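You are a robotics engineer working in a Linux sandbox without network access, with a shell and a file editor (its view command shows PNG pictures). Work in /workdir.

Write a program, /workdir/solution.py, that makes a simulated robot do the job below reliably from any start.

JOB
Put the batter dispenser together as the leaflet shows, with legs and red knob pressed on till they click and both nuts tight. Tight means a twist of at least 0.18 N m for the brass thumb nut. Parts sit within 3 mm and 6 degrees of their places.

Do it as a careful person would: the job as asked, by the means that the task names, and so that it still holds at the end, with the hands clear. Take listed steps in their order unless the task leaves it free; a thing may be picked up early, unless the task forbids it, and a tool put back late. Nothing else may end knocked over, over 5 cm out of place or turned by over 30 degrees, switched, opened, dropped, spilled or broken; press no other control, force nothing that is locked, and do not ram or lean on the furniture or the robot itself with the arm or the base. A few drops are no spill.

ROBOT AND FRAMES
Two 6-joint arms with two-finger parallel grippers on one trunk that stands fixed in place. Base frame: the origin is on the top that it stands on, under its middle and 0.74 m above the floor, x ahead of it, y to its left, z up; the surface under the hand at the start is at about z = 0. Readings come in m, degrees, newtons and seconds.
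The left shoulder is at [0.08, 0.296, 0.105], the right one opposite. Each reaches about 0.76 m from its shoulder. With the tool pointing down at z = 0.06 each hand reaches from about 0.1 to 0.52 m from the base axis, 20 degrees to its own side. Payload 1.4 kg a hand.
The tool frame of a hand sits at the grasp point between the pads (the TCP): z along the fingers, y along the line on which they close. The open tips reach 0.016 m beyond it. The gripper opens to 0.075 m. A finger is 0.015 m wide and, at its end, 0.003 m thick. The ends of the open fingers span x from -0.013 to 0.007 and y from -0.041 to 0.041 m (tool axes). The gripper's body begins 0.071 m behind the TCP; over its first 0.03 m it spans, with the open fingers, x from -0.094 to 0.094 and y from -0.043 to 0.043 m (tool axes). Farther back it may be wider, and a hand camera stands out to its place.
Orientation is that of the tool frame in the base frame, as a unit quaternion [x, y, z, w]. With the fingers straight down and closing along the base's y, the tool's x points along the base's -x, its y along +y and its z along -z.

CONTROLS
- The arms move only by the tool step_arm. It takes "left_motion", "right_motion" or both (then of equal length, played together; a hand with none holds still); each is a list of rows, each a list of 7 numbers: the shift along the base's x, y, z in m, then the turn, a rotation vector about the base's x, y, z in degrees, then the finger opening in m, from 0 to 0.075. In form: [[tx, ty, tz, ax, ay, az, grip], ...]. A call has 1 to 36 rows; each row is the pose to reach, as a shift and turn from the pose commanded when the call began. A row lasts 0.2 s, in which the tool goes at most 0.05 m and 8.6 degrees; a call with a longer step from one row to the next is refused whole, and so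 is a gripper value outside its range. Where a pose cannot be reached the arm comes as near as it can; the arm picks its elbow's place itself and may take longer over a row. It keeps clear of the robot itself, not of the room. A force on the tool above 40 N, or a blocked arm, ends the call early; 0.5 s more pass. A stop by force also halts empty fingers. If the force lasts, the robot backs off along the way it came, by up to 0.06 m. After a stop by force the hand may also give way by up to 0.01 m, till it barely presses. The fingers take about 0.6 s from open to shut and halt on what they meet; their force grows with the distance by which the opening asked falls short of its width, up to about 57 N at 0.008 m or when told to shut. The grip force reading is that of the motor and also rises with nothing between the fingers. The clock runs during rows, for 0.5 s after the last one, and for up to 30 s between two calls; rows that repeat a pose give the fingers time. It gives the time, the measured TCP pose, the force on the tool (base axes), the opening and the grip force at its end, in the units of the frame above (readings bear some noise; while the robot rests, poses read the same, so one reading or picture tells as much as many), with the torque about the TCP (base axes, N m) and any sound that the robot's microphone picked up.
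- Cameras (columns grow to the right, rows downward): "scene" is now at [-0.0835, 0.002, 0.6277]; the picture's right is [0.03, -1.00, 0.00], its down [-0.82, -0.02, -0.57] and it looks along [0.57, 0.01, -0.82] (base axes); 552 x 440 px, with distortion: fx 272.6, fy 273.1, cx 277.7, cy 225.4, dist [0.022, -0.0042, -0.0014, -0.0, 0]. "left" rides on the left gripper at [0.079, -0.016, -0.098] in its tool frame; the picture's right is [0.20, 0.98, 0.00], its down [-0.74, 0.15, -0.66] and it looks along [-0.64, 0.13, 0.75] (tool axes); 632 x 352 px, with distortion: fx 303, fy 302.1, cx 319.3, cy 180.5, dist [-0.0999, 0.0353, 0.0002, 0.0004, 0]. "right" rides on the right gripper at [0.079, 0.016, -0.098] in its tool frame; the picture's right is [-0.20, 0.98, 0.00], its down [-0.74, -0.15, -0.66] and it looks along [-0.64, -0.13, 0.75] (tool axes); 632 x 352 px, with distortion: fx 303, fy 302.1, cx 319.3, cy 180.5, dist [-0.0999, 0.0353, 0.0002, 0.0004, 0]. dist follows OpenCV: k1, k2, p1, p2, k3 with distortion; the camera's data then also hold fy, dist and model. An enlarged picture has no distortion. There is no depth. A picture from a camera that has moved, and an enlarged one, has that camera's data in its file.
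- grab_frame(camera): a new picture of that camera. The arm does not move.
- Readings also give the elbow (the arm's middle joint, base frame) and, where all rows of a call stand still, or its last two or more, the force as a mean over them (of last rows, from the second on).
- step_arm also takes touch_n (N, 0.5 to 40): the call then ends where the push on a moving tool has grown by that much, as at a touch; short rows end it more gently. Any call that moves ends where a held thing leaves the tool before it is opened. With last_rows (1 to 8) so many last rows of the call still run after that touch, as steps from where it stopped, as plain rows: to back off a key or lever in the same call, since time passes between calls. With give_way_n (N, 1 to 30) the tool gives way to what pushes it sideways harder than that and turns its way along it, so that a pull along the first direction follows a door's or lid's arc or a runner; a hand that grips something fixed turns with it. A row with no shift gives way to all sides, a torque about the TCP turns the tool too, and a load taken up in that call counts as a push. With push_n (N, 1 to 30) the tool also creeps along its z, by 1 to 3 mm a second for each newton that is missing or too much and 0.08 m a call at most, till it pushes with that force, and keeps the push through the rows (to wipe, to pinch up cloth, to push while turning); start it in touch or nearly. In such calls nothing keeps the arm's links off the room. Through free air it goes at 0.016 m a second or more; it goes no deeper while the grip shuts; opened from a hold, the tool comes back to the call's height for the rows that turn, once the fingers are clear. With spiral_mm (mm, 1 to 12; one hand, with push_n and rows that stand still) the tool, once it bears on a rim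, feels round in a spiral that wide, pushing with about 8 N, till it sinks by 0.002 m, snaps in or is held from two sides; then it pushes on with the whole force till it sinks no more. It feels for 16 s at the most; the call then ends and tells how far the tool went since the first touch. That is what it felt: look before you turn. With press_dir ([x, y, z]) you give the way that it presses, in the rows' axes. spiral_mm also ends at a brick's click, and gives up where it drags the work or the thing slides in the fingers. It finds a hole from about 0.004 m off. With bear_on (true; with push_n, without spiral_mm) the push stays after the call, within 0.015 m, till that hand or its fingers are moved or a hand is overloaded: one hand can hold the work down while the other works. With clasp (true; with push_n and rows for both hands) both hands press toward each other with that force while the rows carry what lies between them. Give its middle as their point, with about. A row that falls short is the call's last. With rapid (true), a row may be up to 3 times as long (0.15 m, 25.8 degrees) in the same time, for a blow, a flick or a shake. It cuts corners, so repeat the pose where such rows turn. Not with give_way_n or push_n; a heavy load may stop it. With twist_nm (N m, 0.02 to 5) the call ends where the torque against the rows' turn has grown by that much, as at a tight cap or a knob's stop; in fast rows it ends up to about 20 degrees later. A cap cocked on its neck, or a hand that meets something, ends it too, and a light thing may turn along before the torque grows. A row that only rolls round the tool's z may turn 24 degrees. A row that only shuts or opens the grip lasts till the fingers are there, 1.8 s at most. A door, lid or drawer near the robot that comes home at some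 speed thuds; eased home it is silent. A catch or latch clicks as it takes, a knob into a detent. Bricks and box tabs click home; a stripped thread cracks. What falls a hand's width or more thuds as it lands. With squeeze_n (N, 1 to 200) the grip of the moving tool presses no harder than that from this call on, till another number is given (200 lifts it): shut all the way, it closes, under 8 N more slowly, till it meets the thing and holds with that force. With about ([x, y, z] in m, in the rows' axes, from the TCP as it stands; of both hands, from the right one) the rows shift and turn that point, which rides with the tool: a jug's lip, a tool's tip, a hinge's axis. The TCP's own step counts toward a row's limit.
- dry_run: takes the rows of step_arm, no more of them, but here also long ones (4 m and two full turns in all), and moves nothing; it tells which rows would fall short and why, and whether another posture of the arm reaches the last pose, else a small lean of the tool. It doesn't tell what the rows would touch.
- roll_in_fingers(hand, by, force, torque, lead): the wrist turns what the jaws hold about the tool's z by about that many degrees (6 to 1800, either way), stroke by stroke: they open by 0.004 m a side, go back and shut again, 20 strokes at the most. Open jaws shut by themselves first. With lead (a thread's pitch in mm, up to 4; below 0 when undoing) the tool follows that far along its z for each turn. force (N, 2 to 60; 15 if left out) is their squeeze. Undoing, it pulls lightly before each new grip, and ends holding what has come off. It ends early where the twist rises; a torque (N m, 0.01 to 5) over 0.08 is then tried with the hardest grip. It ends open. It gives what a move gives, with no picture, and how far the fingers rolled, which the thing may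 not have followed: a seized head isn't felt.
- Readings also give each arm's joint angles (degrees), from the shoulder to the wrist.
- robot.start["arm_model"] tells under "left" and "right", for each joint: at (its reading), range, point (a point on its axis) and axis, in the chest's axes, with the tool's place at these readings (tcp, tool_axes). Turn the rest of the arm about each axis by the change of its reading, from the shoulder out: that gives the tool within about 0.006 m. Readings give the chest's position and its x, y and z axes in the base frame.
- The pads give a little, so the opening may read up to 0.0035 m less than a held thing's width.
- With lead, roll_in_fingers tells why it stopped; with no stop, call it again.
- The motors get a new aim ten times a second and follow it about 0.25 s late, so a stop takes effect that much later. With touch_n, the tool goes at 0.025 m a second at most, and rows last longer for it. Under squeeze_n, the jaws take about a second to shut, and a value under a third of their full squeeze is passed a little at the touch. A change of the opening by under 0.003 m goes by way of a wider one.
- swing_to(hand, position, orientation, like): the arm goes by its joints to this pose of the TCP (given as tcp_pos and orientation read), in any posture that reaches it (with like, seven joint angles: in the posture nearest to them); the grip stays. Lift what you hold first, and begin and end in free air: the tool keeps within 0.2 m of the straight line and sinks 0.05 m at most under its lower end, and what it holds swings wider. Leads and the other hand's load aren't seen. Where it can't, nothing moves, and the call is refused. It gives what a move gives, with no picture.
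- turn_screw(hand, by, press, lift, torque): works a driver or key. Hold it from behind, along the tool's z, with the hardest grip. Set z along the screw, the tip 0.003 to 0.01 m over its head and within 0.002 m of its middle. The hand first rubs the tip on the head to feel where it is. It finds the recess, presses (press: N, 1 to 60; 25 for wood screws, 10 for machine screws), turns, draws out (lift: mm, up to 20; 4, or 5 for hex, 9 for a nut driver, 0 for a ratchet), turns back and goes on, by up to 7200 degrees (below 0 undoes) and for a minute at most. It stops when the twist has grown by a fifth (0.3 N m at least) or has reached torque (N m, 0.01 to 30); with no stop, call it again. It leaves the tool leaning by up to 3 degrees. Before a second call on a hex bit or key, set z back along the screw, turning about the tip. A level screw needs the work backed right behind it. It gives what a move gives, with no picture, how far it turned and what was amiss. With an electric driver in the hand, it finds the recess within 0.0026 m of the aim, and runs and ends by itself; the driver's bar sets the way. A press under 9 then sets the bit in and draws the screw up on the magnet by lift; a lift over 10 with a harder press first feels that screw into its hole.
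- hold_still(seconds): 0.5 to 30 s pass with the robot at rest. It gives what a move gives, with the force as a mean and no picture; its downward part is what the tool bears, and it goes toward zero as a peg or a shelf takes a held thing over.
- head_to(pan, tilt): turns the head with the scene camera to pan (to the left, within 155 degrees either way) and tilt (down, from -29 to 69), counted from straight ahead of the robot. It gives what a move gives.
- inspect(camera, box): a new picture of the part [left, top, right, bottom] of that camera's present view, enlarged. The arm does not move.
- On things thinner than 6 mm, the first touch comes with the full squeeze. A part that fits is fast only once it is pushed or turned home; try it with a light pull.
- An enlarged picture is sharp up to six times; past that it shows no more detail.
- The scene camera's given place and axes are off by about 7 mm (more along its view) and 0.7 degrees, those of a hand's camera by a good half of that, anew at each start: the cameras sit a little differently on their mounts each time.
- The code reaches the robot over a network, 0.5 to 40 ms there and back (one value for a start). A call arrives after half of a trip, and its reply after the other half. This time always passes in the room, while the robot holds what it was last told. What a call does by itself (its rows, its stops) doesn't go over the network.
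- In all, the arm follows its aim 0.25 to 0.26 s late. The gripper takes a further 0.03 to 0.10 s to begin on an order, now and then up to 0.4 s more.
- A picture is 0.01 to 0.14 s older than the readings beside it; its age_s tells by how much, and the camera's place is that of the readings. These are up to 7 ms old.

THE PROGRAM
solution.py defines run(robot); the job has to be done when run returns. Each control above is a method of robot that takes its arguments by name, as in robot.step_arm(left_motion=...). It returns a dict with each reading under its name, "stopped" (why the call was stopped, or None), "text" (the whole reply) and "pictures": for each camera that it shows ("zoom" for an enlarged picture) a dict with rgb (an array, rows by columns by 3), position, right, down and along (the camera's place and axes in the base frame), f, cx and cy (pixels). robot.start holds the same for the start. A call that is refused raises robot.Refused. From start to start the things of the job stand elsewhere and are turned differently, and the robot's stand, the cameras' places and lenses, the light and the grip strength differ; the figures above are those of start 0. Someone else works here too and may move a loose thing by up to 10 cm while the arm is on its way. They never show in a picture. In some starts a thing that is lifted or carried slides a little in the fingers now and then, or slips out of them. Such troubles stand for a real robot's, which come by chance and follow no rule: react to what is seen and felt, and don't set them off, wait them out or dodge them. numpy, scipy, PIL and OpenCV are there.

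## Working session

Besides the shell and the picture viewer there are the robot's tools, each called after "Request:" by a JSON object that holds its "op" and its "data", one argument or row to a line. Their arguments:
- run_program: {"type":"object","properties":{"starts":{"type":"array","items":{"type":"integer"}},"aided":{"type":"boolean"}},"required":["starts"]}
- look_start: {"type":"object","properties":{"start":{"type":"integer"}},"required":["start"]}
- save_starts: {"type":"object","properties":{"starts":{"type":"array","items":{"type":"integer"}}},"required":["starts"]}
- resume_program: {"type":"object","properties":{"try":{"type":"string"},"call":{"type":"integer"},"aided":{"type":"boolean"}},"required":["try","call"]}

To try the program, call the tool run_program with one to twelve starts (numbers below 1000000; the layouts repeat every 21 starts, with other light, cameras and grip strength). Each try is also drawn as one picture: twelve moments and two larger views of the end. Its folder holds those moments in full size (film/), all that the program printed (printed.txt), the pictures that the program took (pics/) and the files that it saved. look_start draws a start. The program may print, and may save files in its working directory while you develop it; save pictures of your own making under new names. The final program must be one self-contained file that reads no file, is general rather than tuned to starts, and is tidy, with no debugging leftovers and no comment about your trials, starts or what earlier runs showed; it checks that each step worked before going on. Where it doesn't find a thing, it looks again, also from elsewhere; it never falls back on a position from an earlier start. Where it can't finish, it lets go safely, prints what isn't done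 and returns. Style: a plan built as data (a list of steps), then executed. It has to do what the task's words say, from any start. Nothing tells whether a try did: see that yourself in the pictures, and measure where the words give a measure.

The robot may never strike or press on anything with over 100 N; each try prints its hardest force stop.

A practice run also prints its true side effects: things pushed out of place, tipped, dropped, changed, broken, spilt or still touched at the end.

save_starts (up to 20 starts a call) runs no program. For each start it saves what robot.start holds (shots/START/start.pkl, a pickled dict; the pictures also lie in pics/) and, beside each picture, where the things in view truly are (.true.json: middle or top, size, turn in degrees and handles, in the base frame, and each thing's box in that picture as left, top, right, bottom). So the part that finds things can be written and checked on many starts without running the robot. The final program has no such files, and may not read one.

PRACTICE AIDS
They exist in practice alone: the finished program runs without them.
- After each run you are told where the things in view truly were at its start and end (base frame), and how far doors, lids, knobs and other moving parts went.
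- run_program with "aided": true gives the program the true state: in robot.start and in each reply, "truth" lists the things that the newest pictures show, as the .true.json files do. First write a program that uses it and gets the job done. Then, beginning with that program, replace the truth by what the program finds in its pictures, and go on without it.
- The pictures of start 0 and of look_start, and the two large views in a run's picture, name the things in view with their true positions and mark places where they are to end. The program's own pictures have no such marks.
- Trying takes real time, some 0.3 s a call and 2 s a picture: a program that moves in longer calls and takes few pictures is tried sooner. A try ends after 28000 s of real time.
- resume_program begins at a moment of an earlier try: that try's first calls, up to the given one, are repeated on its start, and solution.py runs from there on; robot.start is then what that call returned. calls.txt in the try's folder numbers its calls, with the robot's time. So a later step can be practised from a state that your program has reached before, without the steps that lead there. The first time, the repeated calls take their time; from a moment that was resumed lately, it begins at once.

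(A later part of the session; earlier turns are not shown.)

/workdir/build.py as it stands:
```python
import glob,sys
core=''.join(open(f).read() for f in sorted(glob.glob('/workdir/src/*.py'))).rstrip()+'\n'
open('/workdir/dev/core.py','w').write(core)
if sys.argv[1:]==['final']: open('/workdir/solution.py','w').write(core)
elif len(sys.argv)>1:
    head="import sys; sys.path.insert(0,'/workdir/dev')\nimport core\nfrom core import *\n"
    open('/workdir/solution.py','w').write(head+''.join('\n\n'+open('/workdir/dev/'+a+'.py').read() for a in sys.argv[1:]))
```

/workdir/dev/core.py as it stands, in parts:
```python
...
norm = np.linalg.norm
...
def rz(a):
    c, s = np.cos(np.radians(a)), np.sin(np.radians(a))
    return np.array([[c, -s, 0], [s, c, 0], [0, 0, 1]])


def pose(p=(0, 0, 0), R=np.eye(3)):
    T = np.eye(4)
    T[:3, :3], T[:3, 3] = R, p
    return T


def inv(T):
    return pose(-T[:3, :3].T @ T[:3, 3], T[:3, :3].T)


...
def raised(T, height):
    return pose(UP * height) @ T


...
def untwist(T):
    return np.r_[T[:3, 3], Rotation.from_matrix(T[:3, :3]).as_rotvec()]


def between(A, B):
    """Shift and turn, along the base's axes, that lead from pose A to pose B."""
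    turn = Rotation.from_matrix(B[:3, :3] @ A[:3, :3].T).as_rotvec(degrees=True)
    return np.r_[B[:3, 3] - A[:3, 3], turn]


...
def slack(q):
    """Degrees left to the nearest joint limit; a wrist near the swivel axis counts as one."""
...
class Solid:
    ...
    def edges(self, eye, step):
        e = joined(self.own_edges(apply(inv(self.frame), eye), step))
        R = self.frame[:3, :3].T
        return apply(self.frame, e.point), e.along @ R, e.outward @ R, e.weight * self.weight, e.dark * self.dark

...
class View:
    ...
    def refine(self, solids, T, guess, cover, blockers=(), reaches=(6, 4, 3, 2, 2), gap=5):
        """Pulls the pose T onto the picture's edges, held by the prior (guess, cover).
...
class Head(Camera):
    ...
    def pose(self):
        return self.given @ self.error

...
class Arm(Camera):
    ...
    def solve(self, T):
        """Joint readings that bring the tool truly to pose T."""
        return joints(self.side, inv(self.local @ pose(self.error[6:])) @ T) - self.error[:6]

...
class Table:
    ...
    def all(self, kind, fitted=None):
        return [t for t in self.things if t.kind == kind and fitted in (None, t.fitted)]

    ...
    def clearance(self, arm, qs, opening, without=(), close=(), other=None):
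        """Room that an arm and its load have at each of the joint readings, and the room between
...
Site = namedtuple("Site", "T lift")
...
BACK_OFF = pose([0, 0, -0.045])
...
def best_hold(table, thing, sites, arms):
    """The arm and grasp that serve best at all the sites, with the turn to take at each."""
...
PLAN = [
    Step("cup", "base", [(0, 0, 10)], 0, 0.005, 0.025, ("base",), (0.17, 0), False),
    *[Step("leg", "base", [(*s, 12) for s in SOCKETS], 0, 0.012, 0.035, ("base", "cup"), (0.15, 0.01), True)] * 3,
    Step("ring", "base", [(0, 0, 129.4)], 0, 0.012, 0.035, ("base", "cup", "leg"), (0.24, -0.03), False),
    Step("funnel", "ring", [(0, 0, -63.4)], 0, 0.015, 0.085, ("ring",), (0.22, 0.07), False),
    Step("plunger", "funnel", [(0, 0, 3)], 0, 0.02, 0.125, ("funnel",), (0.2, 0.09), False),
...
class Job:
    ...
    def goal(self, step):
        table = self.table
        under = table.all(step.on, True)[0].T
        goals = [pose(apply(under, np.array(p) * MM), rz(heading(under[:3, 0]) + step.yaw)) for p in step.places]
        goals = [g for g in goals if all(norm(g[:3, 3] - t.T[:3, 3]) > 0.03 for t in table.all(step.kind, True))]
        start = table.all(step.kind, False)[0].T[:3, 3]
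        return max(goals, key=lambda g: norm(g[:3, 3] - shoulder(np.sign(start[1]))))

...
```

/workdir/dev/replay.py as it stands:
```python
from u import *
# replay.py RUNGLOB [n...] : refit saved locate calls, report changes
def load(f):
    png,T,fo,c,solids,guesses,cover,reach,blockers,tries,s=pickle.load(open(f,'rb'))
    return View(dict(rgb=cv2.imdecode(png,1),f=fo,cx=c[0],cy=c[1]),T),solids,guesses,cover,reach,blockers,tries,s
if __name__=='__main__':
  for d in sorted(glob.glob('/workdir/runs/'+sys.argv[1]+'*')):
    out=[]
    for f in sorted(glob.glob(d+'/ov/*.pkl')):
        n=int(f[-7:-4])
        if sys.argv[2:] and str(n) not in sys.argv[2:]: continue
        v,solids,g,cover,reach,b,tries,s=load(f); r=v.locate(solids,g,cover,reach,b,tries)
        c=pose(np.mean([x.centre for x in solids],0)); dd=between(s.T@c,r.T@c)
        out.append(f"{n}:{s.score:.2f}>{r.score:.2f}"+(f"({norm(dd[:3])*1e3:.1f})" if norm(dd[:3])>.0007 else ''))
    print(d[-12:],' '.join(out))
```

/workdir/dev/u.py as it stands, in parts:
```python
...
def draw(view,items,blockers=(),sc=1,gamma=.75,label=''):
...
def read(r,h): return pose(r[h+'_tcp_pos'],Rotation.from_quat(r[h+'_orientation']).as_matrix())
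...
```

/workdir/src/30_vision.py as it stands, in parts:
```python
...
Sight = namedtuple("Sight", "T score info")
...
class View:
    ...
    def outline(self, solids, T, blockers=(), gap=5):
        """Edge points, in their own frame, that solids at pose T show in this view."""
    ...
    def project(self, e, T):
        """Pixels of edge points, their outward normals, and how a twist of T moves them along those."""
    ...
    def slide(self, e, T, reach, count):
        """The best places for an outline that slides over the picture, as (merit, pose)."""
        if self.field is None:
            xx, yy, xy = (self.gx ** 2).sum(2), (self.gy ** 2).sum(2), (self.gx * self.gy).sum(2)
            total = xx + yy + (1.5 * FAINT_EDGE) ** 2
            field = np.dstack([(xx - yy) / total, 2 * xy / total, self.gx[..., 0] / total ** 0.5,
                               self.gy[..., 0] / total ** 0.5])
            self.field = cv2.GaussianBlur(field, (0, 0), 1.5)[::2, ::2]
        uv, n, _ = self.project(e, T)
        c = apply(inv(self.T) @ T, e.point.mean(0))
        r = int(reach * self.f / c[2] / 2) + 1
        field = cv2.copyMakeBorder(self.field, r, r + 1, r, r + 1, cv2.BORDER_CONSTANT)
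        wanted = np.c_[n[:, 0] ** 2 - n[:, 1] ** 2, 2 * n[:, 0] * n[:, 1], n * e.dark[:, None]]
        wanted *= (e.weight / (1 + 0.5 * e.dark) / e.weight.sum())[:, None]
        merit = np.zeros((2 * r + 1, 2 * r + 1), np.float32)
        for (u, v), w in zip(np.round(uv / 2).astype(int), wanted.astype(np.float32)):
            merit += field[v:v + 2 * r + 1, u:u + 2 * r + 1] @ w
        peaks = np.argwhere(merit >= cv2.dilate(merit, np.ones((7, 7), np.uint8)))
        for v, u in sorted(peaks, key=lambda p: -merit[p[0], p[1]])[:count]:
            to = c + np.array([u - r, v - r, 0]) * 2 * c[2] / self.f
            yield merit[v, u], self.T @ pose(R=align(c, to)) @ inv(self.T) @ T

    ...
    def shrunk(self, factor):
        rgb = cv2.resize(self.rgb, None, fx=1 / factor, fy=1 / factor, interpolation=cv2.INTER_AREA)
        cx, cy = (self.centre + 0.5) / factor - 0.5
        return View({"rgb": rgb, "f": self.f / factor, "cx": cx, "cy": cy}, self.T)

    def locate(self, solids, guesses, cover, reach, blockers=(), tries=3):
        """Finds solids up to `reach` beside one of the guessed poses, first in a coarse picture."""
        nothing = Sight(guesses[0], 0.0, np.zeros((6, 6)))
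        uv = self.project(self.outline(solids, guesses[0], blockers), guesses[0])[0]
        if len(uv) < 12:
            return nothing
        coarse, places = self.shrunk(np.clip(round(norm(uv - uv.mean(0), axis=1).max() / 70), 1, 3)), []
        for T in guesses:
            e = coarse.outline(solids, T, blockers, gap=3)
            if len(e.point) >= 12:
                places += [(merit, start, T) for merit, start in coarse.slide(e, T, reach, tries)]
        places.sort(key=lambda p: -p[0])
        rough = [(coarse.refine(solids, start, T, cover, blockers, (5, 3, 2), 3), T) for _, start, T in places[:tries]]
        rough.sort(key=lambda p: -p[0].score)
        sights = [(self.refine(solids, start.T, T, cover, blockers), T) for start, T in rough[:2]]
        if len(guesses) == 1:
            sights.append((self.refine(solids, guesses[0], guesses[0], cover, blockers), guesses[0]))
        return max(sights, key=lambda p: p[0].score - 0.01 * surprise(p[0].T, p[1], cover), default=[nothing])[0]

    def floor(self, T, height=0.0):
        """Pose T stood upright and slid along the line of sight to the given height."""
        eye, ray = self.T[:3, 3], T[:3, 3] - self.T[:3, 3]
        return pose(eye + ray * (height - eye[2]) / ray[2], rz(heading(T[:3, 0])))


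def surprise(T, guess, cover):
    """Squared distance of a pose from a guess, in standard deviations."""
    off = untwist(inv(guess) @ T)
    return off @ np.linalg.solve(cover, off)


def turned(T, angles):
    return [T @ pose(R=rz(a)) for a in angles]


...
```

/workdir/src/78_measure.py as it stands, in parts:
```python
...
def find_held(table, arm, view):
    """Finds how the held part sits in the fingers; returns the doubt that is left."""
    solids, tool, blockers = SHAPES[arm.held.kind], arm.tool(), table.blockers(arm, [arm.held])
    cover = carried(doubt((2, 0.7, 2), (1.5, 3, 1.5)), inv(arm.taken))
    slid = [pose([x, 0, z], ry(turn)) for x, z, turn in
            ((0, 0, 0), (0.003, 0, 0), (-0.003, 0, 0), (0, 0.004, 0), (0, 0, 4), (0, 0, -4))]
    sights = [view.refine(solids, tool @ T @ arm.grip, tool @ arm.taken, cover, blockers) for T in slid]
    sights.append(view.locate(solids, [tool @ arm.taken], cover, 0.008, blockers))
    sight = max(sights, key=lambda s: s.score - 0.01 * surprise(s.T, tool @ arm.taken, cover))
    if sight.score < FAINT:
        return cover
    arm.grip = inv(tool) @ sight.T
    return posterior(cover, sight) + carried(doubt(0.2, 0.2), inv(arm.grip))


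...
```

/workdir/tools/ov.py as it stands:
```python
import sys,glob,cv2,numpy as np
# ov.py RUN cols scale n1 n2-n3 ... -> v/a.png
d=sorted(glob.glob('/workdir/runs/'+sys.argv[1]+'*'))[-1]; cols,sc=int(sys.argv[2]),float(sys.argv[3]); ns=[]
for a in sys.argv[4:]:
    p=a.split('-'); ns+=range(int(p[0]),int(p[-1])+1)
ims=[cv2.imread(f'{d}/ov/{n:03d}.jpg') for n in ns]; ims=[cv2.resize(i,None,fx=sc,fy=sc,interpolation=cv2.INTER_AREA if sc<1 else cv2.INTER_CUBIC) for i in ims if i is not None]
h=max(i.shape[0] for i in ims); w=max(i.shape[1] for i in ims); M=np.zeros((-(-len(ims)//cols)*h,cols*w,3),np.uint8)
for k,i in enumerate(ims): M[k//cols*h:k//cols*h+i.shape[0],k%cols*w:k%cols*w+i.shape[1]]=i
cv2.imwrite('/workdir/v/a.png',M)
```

```bash
cd /workdir/dev; cat > t3.py <<'E'
from u import *
job,*_=pickle.load(open('/workdir/runs/017_start5/fail.pkl','rb')); tb=job.table; arm=job.rig.arms[0]
step=PLAN[2]; goal=job.goal(step)
hold,th=max([(best_hold(tb,t,[Site(t.T,.03),Site(goal,step.drop)],job.rig.arms),t) for t in tb.all('leg',False)],key=lambda o:o[0].merit)
q=arm.solve(th.T@pose(R=rz(hold.turns[0]))@hold.grasp@BACK_OFF); print(arm.q(),q)
qs=np.linspace(arm.q(),q,15); print(tb.clearance(arm,qs,.024)[0]*1e3,[round(slack(x)) for x in qs])
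for way in ((-1, 0, 0), (0, -1, 0), (-1, 0.5, 0), (-1, 1, -1), (0, -0.5, -1)):
  for e in (arm.q(),q):
    qs=[e+k*np.array([0,*way,0,0]) for k in (0,1,2,4,8,12,18,35)]; print(way,tb.clearance(arm,qs,.024)[0]*1e3,[round(slack(x)) for x in qs])
E
python3 t3.py; grep -n -A12 'HOLD leg' ../runs/017_start5/log.txt | head -30 | cut -c1-150
```

```text
[-89.23 -16.91 128.09  45.74 -41.81 -55.14] [ 27.23   8.14 104.44  44.39  37.57  57.15]
[17.21 -4.74 -0.74 13.22 36.45 55.29 60.   60.   60.   60.   30.47 -1.46  4.12  9.21 19.68] [42, 42, 42, 43, 43, 43, 43, 43, 43, 43, 43, 43, 43, 44, 44]
(-1, 0, 0) [17.21 17.21 17.2  17.17 17.32 22.17 38.01 60.  ] [42, 42, 42, 42, 40, 37, 31, 15]
(-1, 0, 0) [19.68 19.59 19.59 19.85 24.54 37.95 60.   60.  ] [44, 44, 44, 44, 44, 44, 44, 37]
(0, -1, 0) [17.21 14.17 10.82  6.   11.62  8.26  4.73 35.9 ] [42, 42, 42, 42, 42, 42, 42, 42]
(0, -1, 0) [19.68 16.06 12.95  9.08 15.91 35.65 60.   60.  ] [44, 44, 44, 44, 44, 44, 44, 44]
(-1, 0.5, 0) [17.21 17.11 17.2  17.93 21.27 26.39 35.72 57.08] [42, 42, 42, 42, 39, 35, 30, 17]
(-1, 0.5, 0) [19.68 19.61 19.72 20.49 24.18 31.   46.47 60.  ] [44, 44, 44, 44, 44, 44, 44, 40]
(-1, 1, -1) [17.21 17.17 17.14 17.12 17.19 17.43 18.08 21.47] [42, 43, 42, 40, 36, 32, 26, 9]
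(-1, 1, -1) [19.68 19.66 19.65 19.68 20.02 20.88 23.89 47.93] [44, 45, 46, 48, 50, 50, 50, 33]
(0, -0.5, -1) [ 17.21  12.85   8.55   5.15   6.31 -10.45  -0.99  31.09] [42, 43, 44, 46, 46, 46, 46, 46]
(0, -0.5, -1) [19.68 14.91 11.1   8.74 22.9  45.91 60.   60.  ] [44, 45, 46, 48, 50, 50, 50, 50]
65:[89 113s] HOLD leg 1.02 left 45 [70, 160]
66-[91 122s]    see 052 left 5solids 0.32 581 (-4.2 6.2 0.1 0.4 -0.3 -1.1)
67-[94 125s]    see 053 left 5solids 0.35 626 (-1.6 0.3 -0.3 0.3 -0.2 0.1)
68-[98 129s]    see 054 left 5solids 0.36 695 (-0.6 1.0 -0.6 0.0 -0.0 -0.2)
69-[101 134s] picked  F(-0.1 -0.6 -2.6) M(0.04 -0.05 0.05) a-r(-0.9 -0.7 7.3) w10.4 off (0.0 0.0 -0.4 -0.0 -0.0 0.0)
70-[103 142s]    see 055 left 6solids 0.76 271 (2.2 3.3 1.4 0.5 -0.1 0.4)
71-[103 142s]    see 056 left leg 0.28 77 (-0.6 0.5 -0.2 -0.2 0.3 0.1)
72-[104 142s]    see 058 scene 6solids 0.62 168 (-0.2 -0.2 0.0 -0.0 0.0 0.0)
73-[104 142s]    see 059 scene leg 0.00 0 (0.0 0.0 0.0 0.0 0.0 0.0)
74-[104 142s] measured (0.2 -5.1 33.1 -1.1 0.3 -0.8)  slid (0.0 0.0 0.0 0.0 0.0 0.0) local (-2.5 -2.5 -0.9 -0.5 0.1 -0.4)
75-[105 145s]   mv 3 (-1.2 0.6 31.4 0.2 0.0 -0.1) F(0.6 -0.7 0.5) M(-0.02 0.04 -0.04) a-r(0.9 -0.3 -0.2) w10.4
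76-[106 146s]   mv 3 (-1.1 1.2 24.8 0.2 -0.1 -0.2) F(-0.2 -0.6 3.0) M(0.13 0.07 -0.05) a-r(2.2 -1.3 -1.0) w10.4
77-[107 146s]    see 060 left 6solids 0.71 324 (-0.3 -0.7 0.1 -0.0 0.1 0.2)
--
97:[120 161s] HOLD leg 1.01 left 45 [60, 100]
98-[120 161s] SETBACK no clear way for the left arm
99-[120 161s] checkpoint fail 120
```

```bash
cd /workdir && python3 tools/ov.py 017_start5 2 1.25 52 54 56 61
```

```text
(no output)
```

View /workdir/v/a.png

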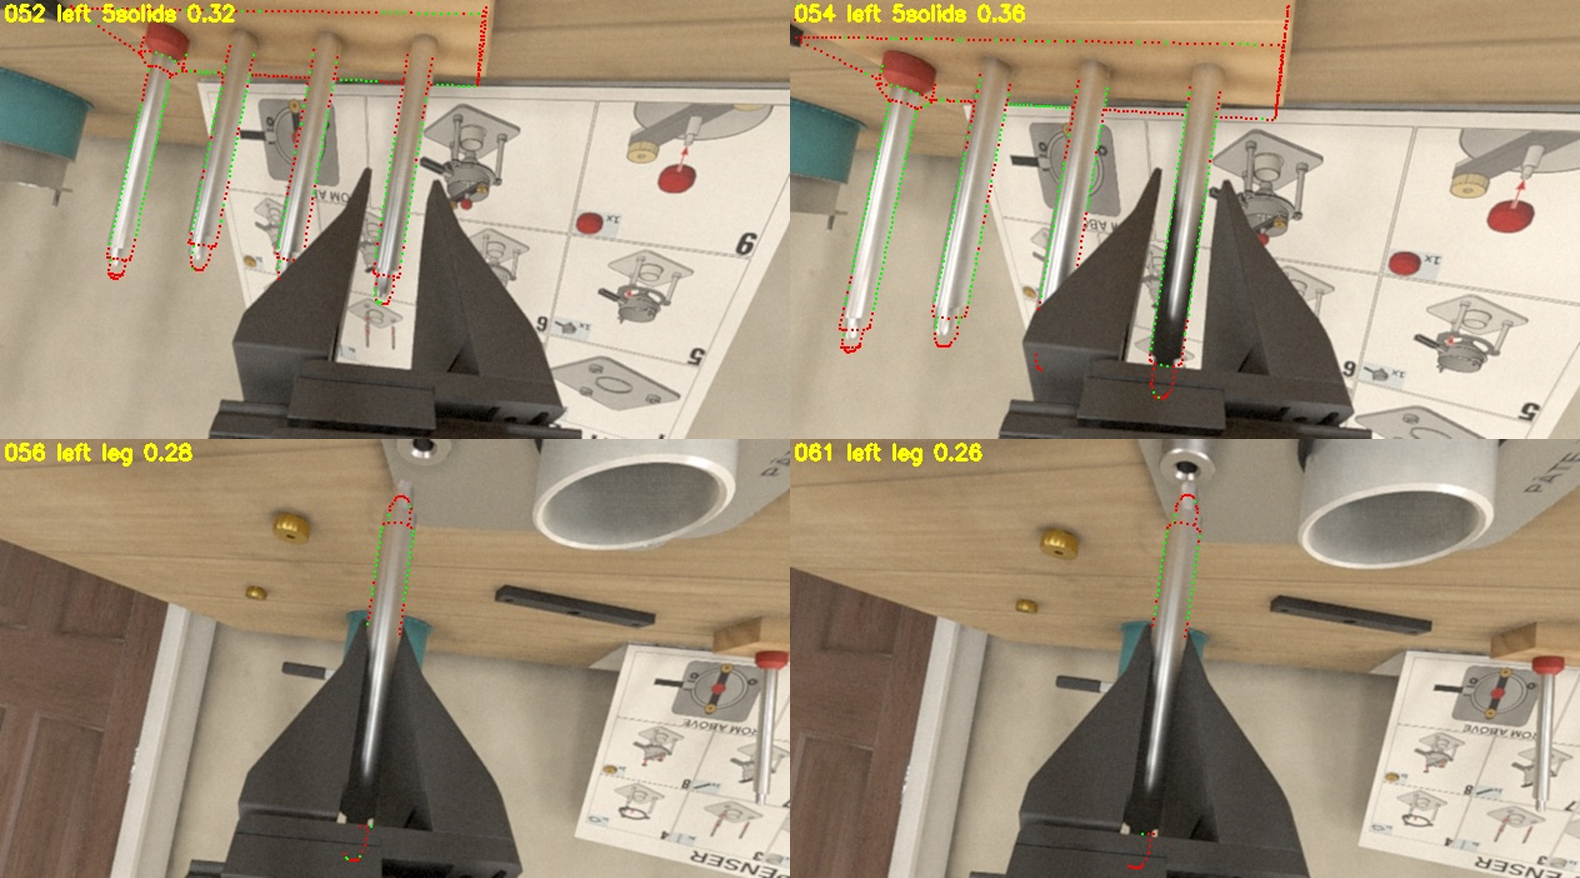

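```bash
cd /workdir/dev; cat > t2.py <<'E'
from replay import *
ims=[]
for run,n in (('017_start5',52),('017_start5',54),('017_start5',56),('017_start5',61),('017_start16',55),('017_start8',58)):
    v,solids,g,cover,reach,b,tries,s=load(f'/workdir/runs/{run}/ov/{n:03d}.pkl')
    S=[v.refine(solids,raised(s.T,z*MM),raised(g[0],z*MM),cover,b) for z in (-6,-4.5,-3,-1.5,0,1.5,3)]
    print(run,n,' '.join(f'{x.score:.2f}{mm}' for x in S for mm in [(between(s.T,x.T)[:3]*1e3).round().astype(int)]))
    best=max(S,key=lambda x:x.score)
    if n in(54,61): im=draw(v,[(solids,best.T)],b,sc=2.2); ims.append(im[:,:1000] if n==54 else im[:,500:900])
cv2.imwrite('/workdir/v/a.png',np.hstack(ims))
E
python3 t2.py
```

```text
017_start5 52 0.42[ 1  0 -7] 0.43[ 0  1 -6] 0.33[ 1 -1 -2] 0.33[ 1 -1 -1] 0.33[0 0 0] 0.30[-1  0  1] 0.29[-1  0  3]
017_start5 54 0.45[-1  0 -6] 0.45[-1  1 -6] 0.39[ 0  0 -2] 0.36[0 0 0] 0.36[0 0 0] 0.34[0 0 2] 0.35[0 0 5]
017_start5 56 0.36[-1  1 -6] 0.37[-2  1 -5] 0.27[ 0  0 -3] 0.25[ 1  0 -1] 0.27[0 0 0] 0.23[0 0 1] 0.23[1 0 4]
017_start5 61 0.34[ 0  0 -5] 0.36[-1  0 -4] 0.27[ 1 -1 -3] 0.27[ 0  0 -2] 0.25[0 0 0] 0.27[1 0 2] 0.27[0 0 4]
017_start16 55 0.36[ 0  0 -6] 0.60[0 0 0] 0.61[0 0 0] 0.60[0 0 0] 0.61[0 0 0] 0.60[0 0 0] 0.61[0 0 0]
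017_start8 58 0.32[ 1  0 -6] 0.54[ 1  0 -1] 0.52[1 0 0] 0.51[0 0 0] 0.51[0 0 0] 0.50[0 0 0] 0.50[0 0 0]
```

View /workdir/v/a.png

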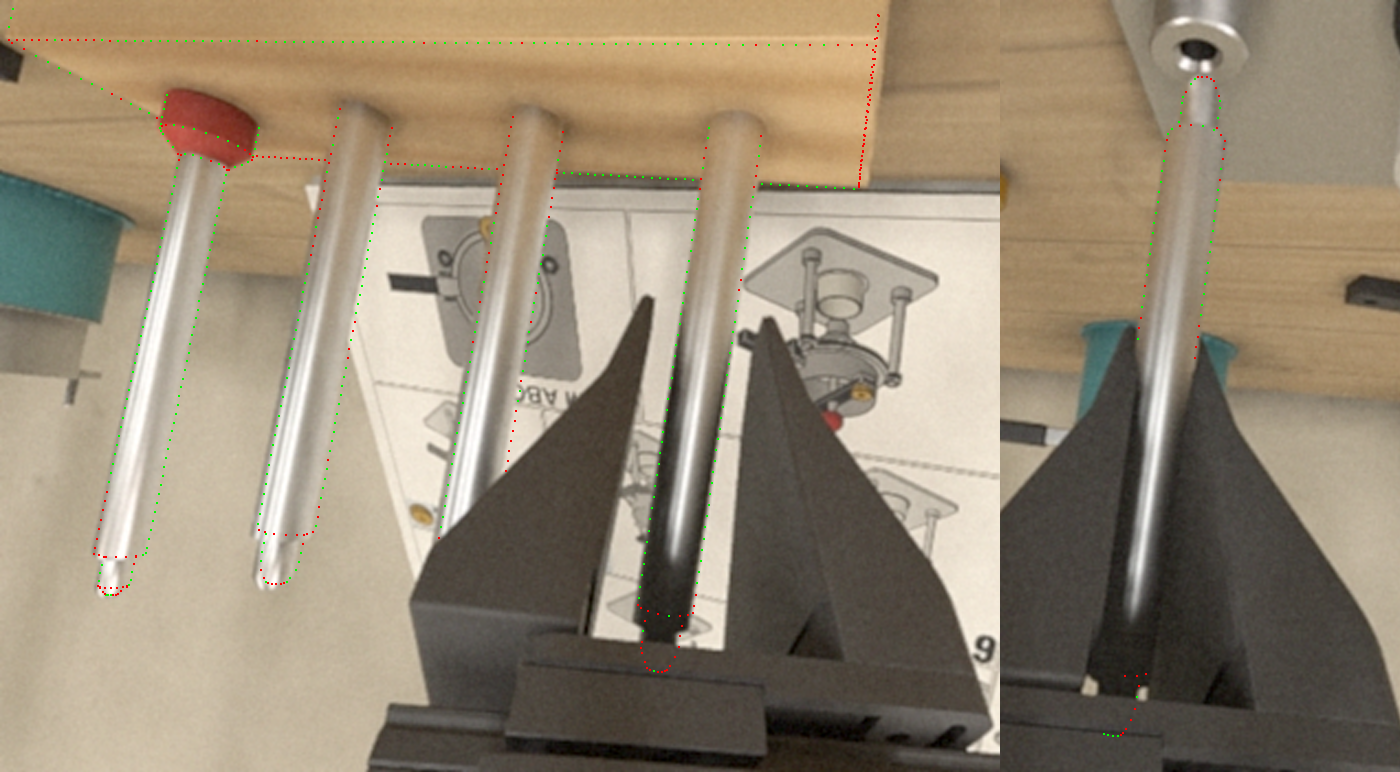

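```bash
cd /workdir && python3 - <<'E'
p='src/30_vision.py'; s=open(p).read()
s=s.replace('''        wanted *= (e.weight / (1 + 0.5 * e.dark) / e.weight.sum())[:, None]
''','''        weight = e.weight / ((n @ n.T) ** 8 @ e.weight + 0.05 * e.weight.sum()) ** 0.7
        wanted *= (weight / (1 + 0.5 * e.dark) / weight.sum())[:, None]
''')
old=s[s.index('    def locate('):s.index('    def floor(')]
new='''    def places(self, solids, guesses, reach, blockers, count):
        """The likeliest poses up to `reach` beside the guessed ones, each with its guess."""
        found = []
        for T in guesses:
            e = self.outline(solids, T, blockers, gap=3)
            if len(e.point) >= 12:
                found += [(merit, start, T) for merit, start in self.slide(e, T, reach, count)]
        return [place[1:] for place in sorted(found, key=lambda p: -p[0])[:count]]

    def locate(self, solids, guesses, cover, reach, blockers=(), tries=3):
        """Finds solids up to `reach` beside one of the guessed poses: first in a coarse picture,
        then in this one, where the best fit is shaken out of any false hold along its long edges."""
        def best(view, starts, *settings):
            fits = [(view.refine(solids, T, guess, cover, blockers, *settings), guess) for T, guess in starts]
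            return sorted(fits, key=lambda f: -merit_of(*f, cover))

        uv = self.project(self.outline(solids, guesses[0], blockers), guesses[0])[0]
        if len(uv) < 12:
            return Sight(guesses[0], 0.0, np.zeros((6, 6)))
        coarse = self.shrunk(np.clip(round(norm(uv - uv.mean(0), axis=1).max() / 70), 1, 3))
        rough = best(coarse, coarse.places(solids, guesses, reach, blockers, tries), (5, 3, 2), 3)
        sight, guess = best(self, [(s.T, T) for s, T in rough[:2]] + [(guesses[0], guesses[0])])[0]
        shaken = best(self, [(T, guess) for T, _ in self.places(solids, [sight.T], min(reach, 0.007), blockers, 3)])
        return max([sight] + [s for s, _ in shaken], key=lambda s: merit_of(s, guess, cover))

'''
s=s.replace(old,new)
old=s[s.index('def surprise('):s.index('def turned(')]
s=s.replace(old,'''def merit_of(sight, guess, cover):
    """A sight's score, less a share of its squared distance from the guess in standard deviations."""
    off = untwist(inv(guess) @ sight.T)
    return sight.score - 0.008 * off @ np.linalg.solve(cover, off)


''')
open(p,'w').write(s)
p='src/78_measure.py'; s=open(p).read()
s=s.replace("key=lambda s: s.score - 0.01 * surprise(s.T, tool @ arm.taken, cover))","key=lambda s: merit_of(s, tool @ arm.taken, cover))")
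open(p,'w').write(s)
E
python3 build.py; cd dev; sed -i 's/r=v.locate(solids,g,cover,reach,b,tries)$/r=v.locate(solids,g,cover,reach,b,tries)/; s/out.append(f"{n}:{s.score:.2f}>{r.score:.2f}"+(f"({norm(dd\[:3\])\*1e3:.1f})" if norm(dd\[:3\])>.0007 else .*$/out.append(f"{n}:{s.score:.2f}>{r.score:.2f}({norm(dd[:3])*1e3:.1f})") if norm(dd[:3])>.0007 or abs(s.score-r.score)>.03 else 0/' replay.py; time python3 replay.py 017; cat fitbase.py | head -40; cat ba.py
```

```text
/017_start16 
s/017_start5 52:0.32>0.49(5.8)
s/017_start8 6:0.16>0.43(7.9) 8:0.05>0.06(37.2) 33:0.10>0.11(1.3) 47:0.03>0.14(5.6)
from ba import *
def make(p):
    s=slab(p['hx'],p['hy'],p['rc'],(0,p['t']))
    s=Hull(s.V*1e3+[0,p['oy'],0])
    m=[s,Turned([(p['ri'],p['t']),(p['ro'],p['t']),(p['ro'],p['rh']),(p['ri'],p['rh'])],dark=True,crease=0)]
    for a in (90,p['a'],540-p['a']):
        m.append(Turned([(p['hole'],p['t']),(p['so'],p['t']),(p['so'],p['sh']),(p['ch'],p['sh']),(p['hole'],p['sh']-p['cd'])],at=p['R']*rz(a)[:2,0]))
    return m
par=dict(hx=86,hy=82,rc=14,t=10,oy=9,ri=28,ro=31.5,rh=13,a=205,hole=4.2,so=10,sh=24,ch=5.5,cd=1.5,R=70)
if __name__=='__main__':
    logs=[l for s in (16,37) for l in pickle.load(open(f'runs/005_start{s}/log.pkl','rb')) if l['tag']=='base']
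    views=[View(l['pic']) for l in logs]; W=pose([.272,.068,0],rz(4))@pose([0,-.009,0]); M=make(par)
    import time; t=time.time()
    res=[locate(v,M,inv(v.T)@W,[30,30,30,6,6,6],reach=.045,turns=(-4,0,4)) for v in views]; print(time.time()-t,np.array([r[1] for r in res]))
    Ts=[r[0] for r in res]; ok=[i for i,r in enumerate(res) if r[1]>.25]
    par,T2=bundle(make,par,[k for k in par if k not in('hx',)],[views[i] for i in ok],[Ts[i] for i in ok],its=6)
    M=make(par); res=[locate(v,M,T,[30,30,30,6,6,6],reach=.03,turns=(-3,0,3)) for v,T in zip(views,Ts)]; print(np.array([r[1] for r in res]))
    pickle.dump((par,[r[:2] for r in res]),open('v/base.pkl','wb'))
    mont([draw(views[i],[(M,res[i][0])]) for i in (0,1,8,9,30,35)],3,'v/a.png')
from vis import *
import pickle
np.set_printoptions(precision=2,suppress=True,linewidth=170)
def bundle(make,par,free,views,Ts,others=None,its=4,reach=3,sig=3.0):
    """joint fit of shape parameters and per-view poses"""
    par=dict(par); p0=dict(par)
    for it in range(its):
        n=len(free); H=np.eye(n)/sig**2; g=np.array([p0[k]-par[k] for k in free])/sig**2; st=[]
        M=make(par); Mk=[make({**par,k:par[k]+1e-3}) for k in free]
        for vi,(v,T) in enumerate(zip(views,Ts)):
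            eye=inv(T)[:3,3]; step=5*np.linalg.norm(eye)/v.f
            ed=lambda M:tuple(map(np.concatenate,zip(*[m.edges(eye,step) for m in M if m.w>0])))
            from scipy.spatial import cKDTree
            E=outline(v,M,T,others[vi] if others else ()); uv,nn=project(v,E,T); d,q=match(v,uv,nn,E[4],reach); J=jac(v,E,T,nn)
            K=np.zeros((len(uv),n))
            for j,m in enumerate(Mk):
                A=ed(m)[0]; dist,ix=cKDTree(A).query(E[0]); K[:,j]=np.where(dist<1e-5,((v.px(apply(T,A[ix]))-uv)*nn).sum(1)/1e-3,0)
            w=q*E[3]/(1+(d/(reach/2))**2)**2; A=np.linalg.inv(J.T@(J*w[:,None])+np.diag([1e4]*3+[1e2]*3)); B=J.T@(K*w[:,None]); b=J.T@(w*d)
            H+=K.T@(K*w[:,None])-B.T@A@B; g+=K.T@(w*d)-B.T@A@b; st.append((A,B,b))
        x=np.linalg.solve(H,g)
        for k,a in zip(free,x): par[k]+=a
        Ts=[T@twist(A@(b-B@x)) for T,(A,B,b) in zip(Ts,st)]
    sd=np.sqrt(np.diag(np.linalg.inv(H)))
    print(', '.join(f'{k}={par[k]:.2f}({s:.2f})' for k,s in zip(free,sd)))
    return par,Ts
real	1m42.231s
user	1m54.292s
sys	0m0.544s
```

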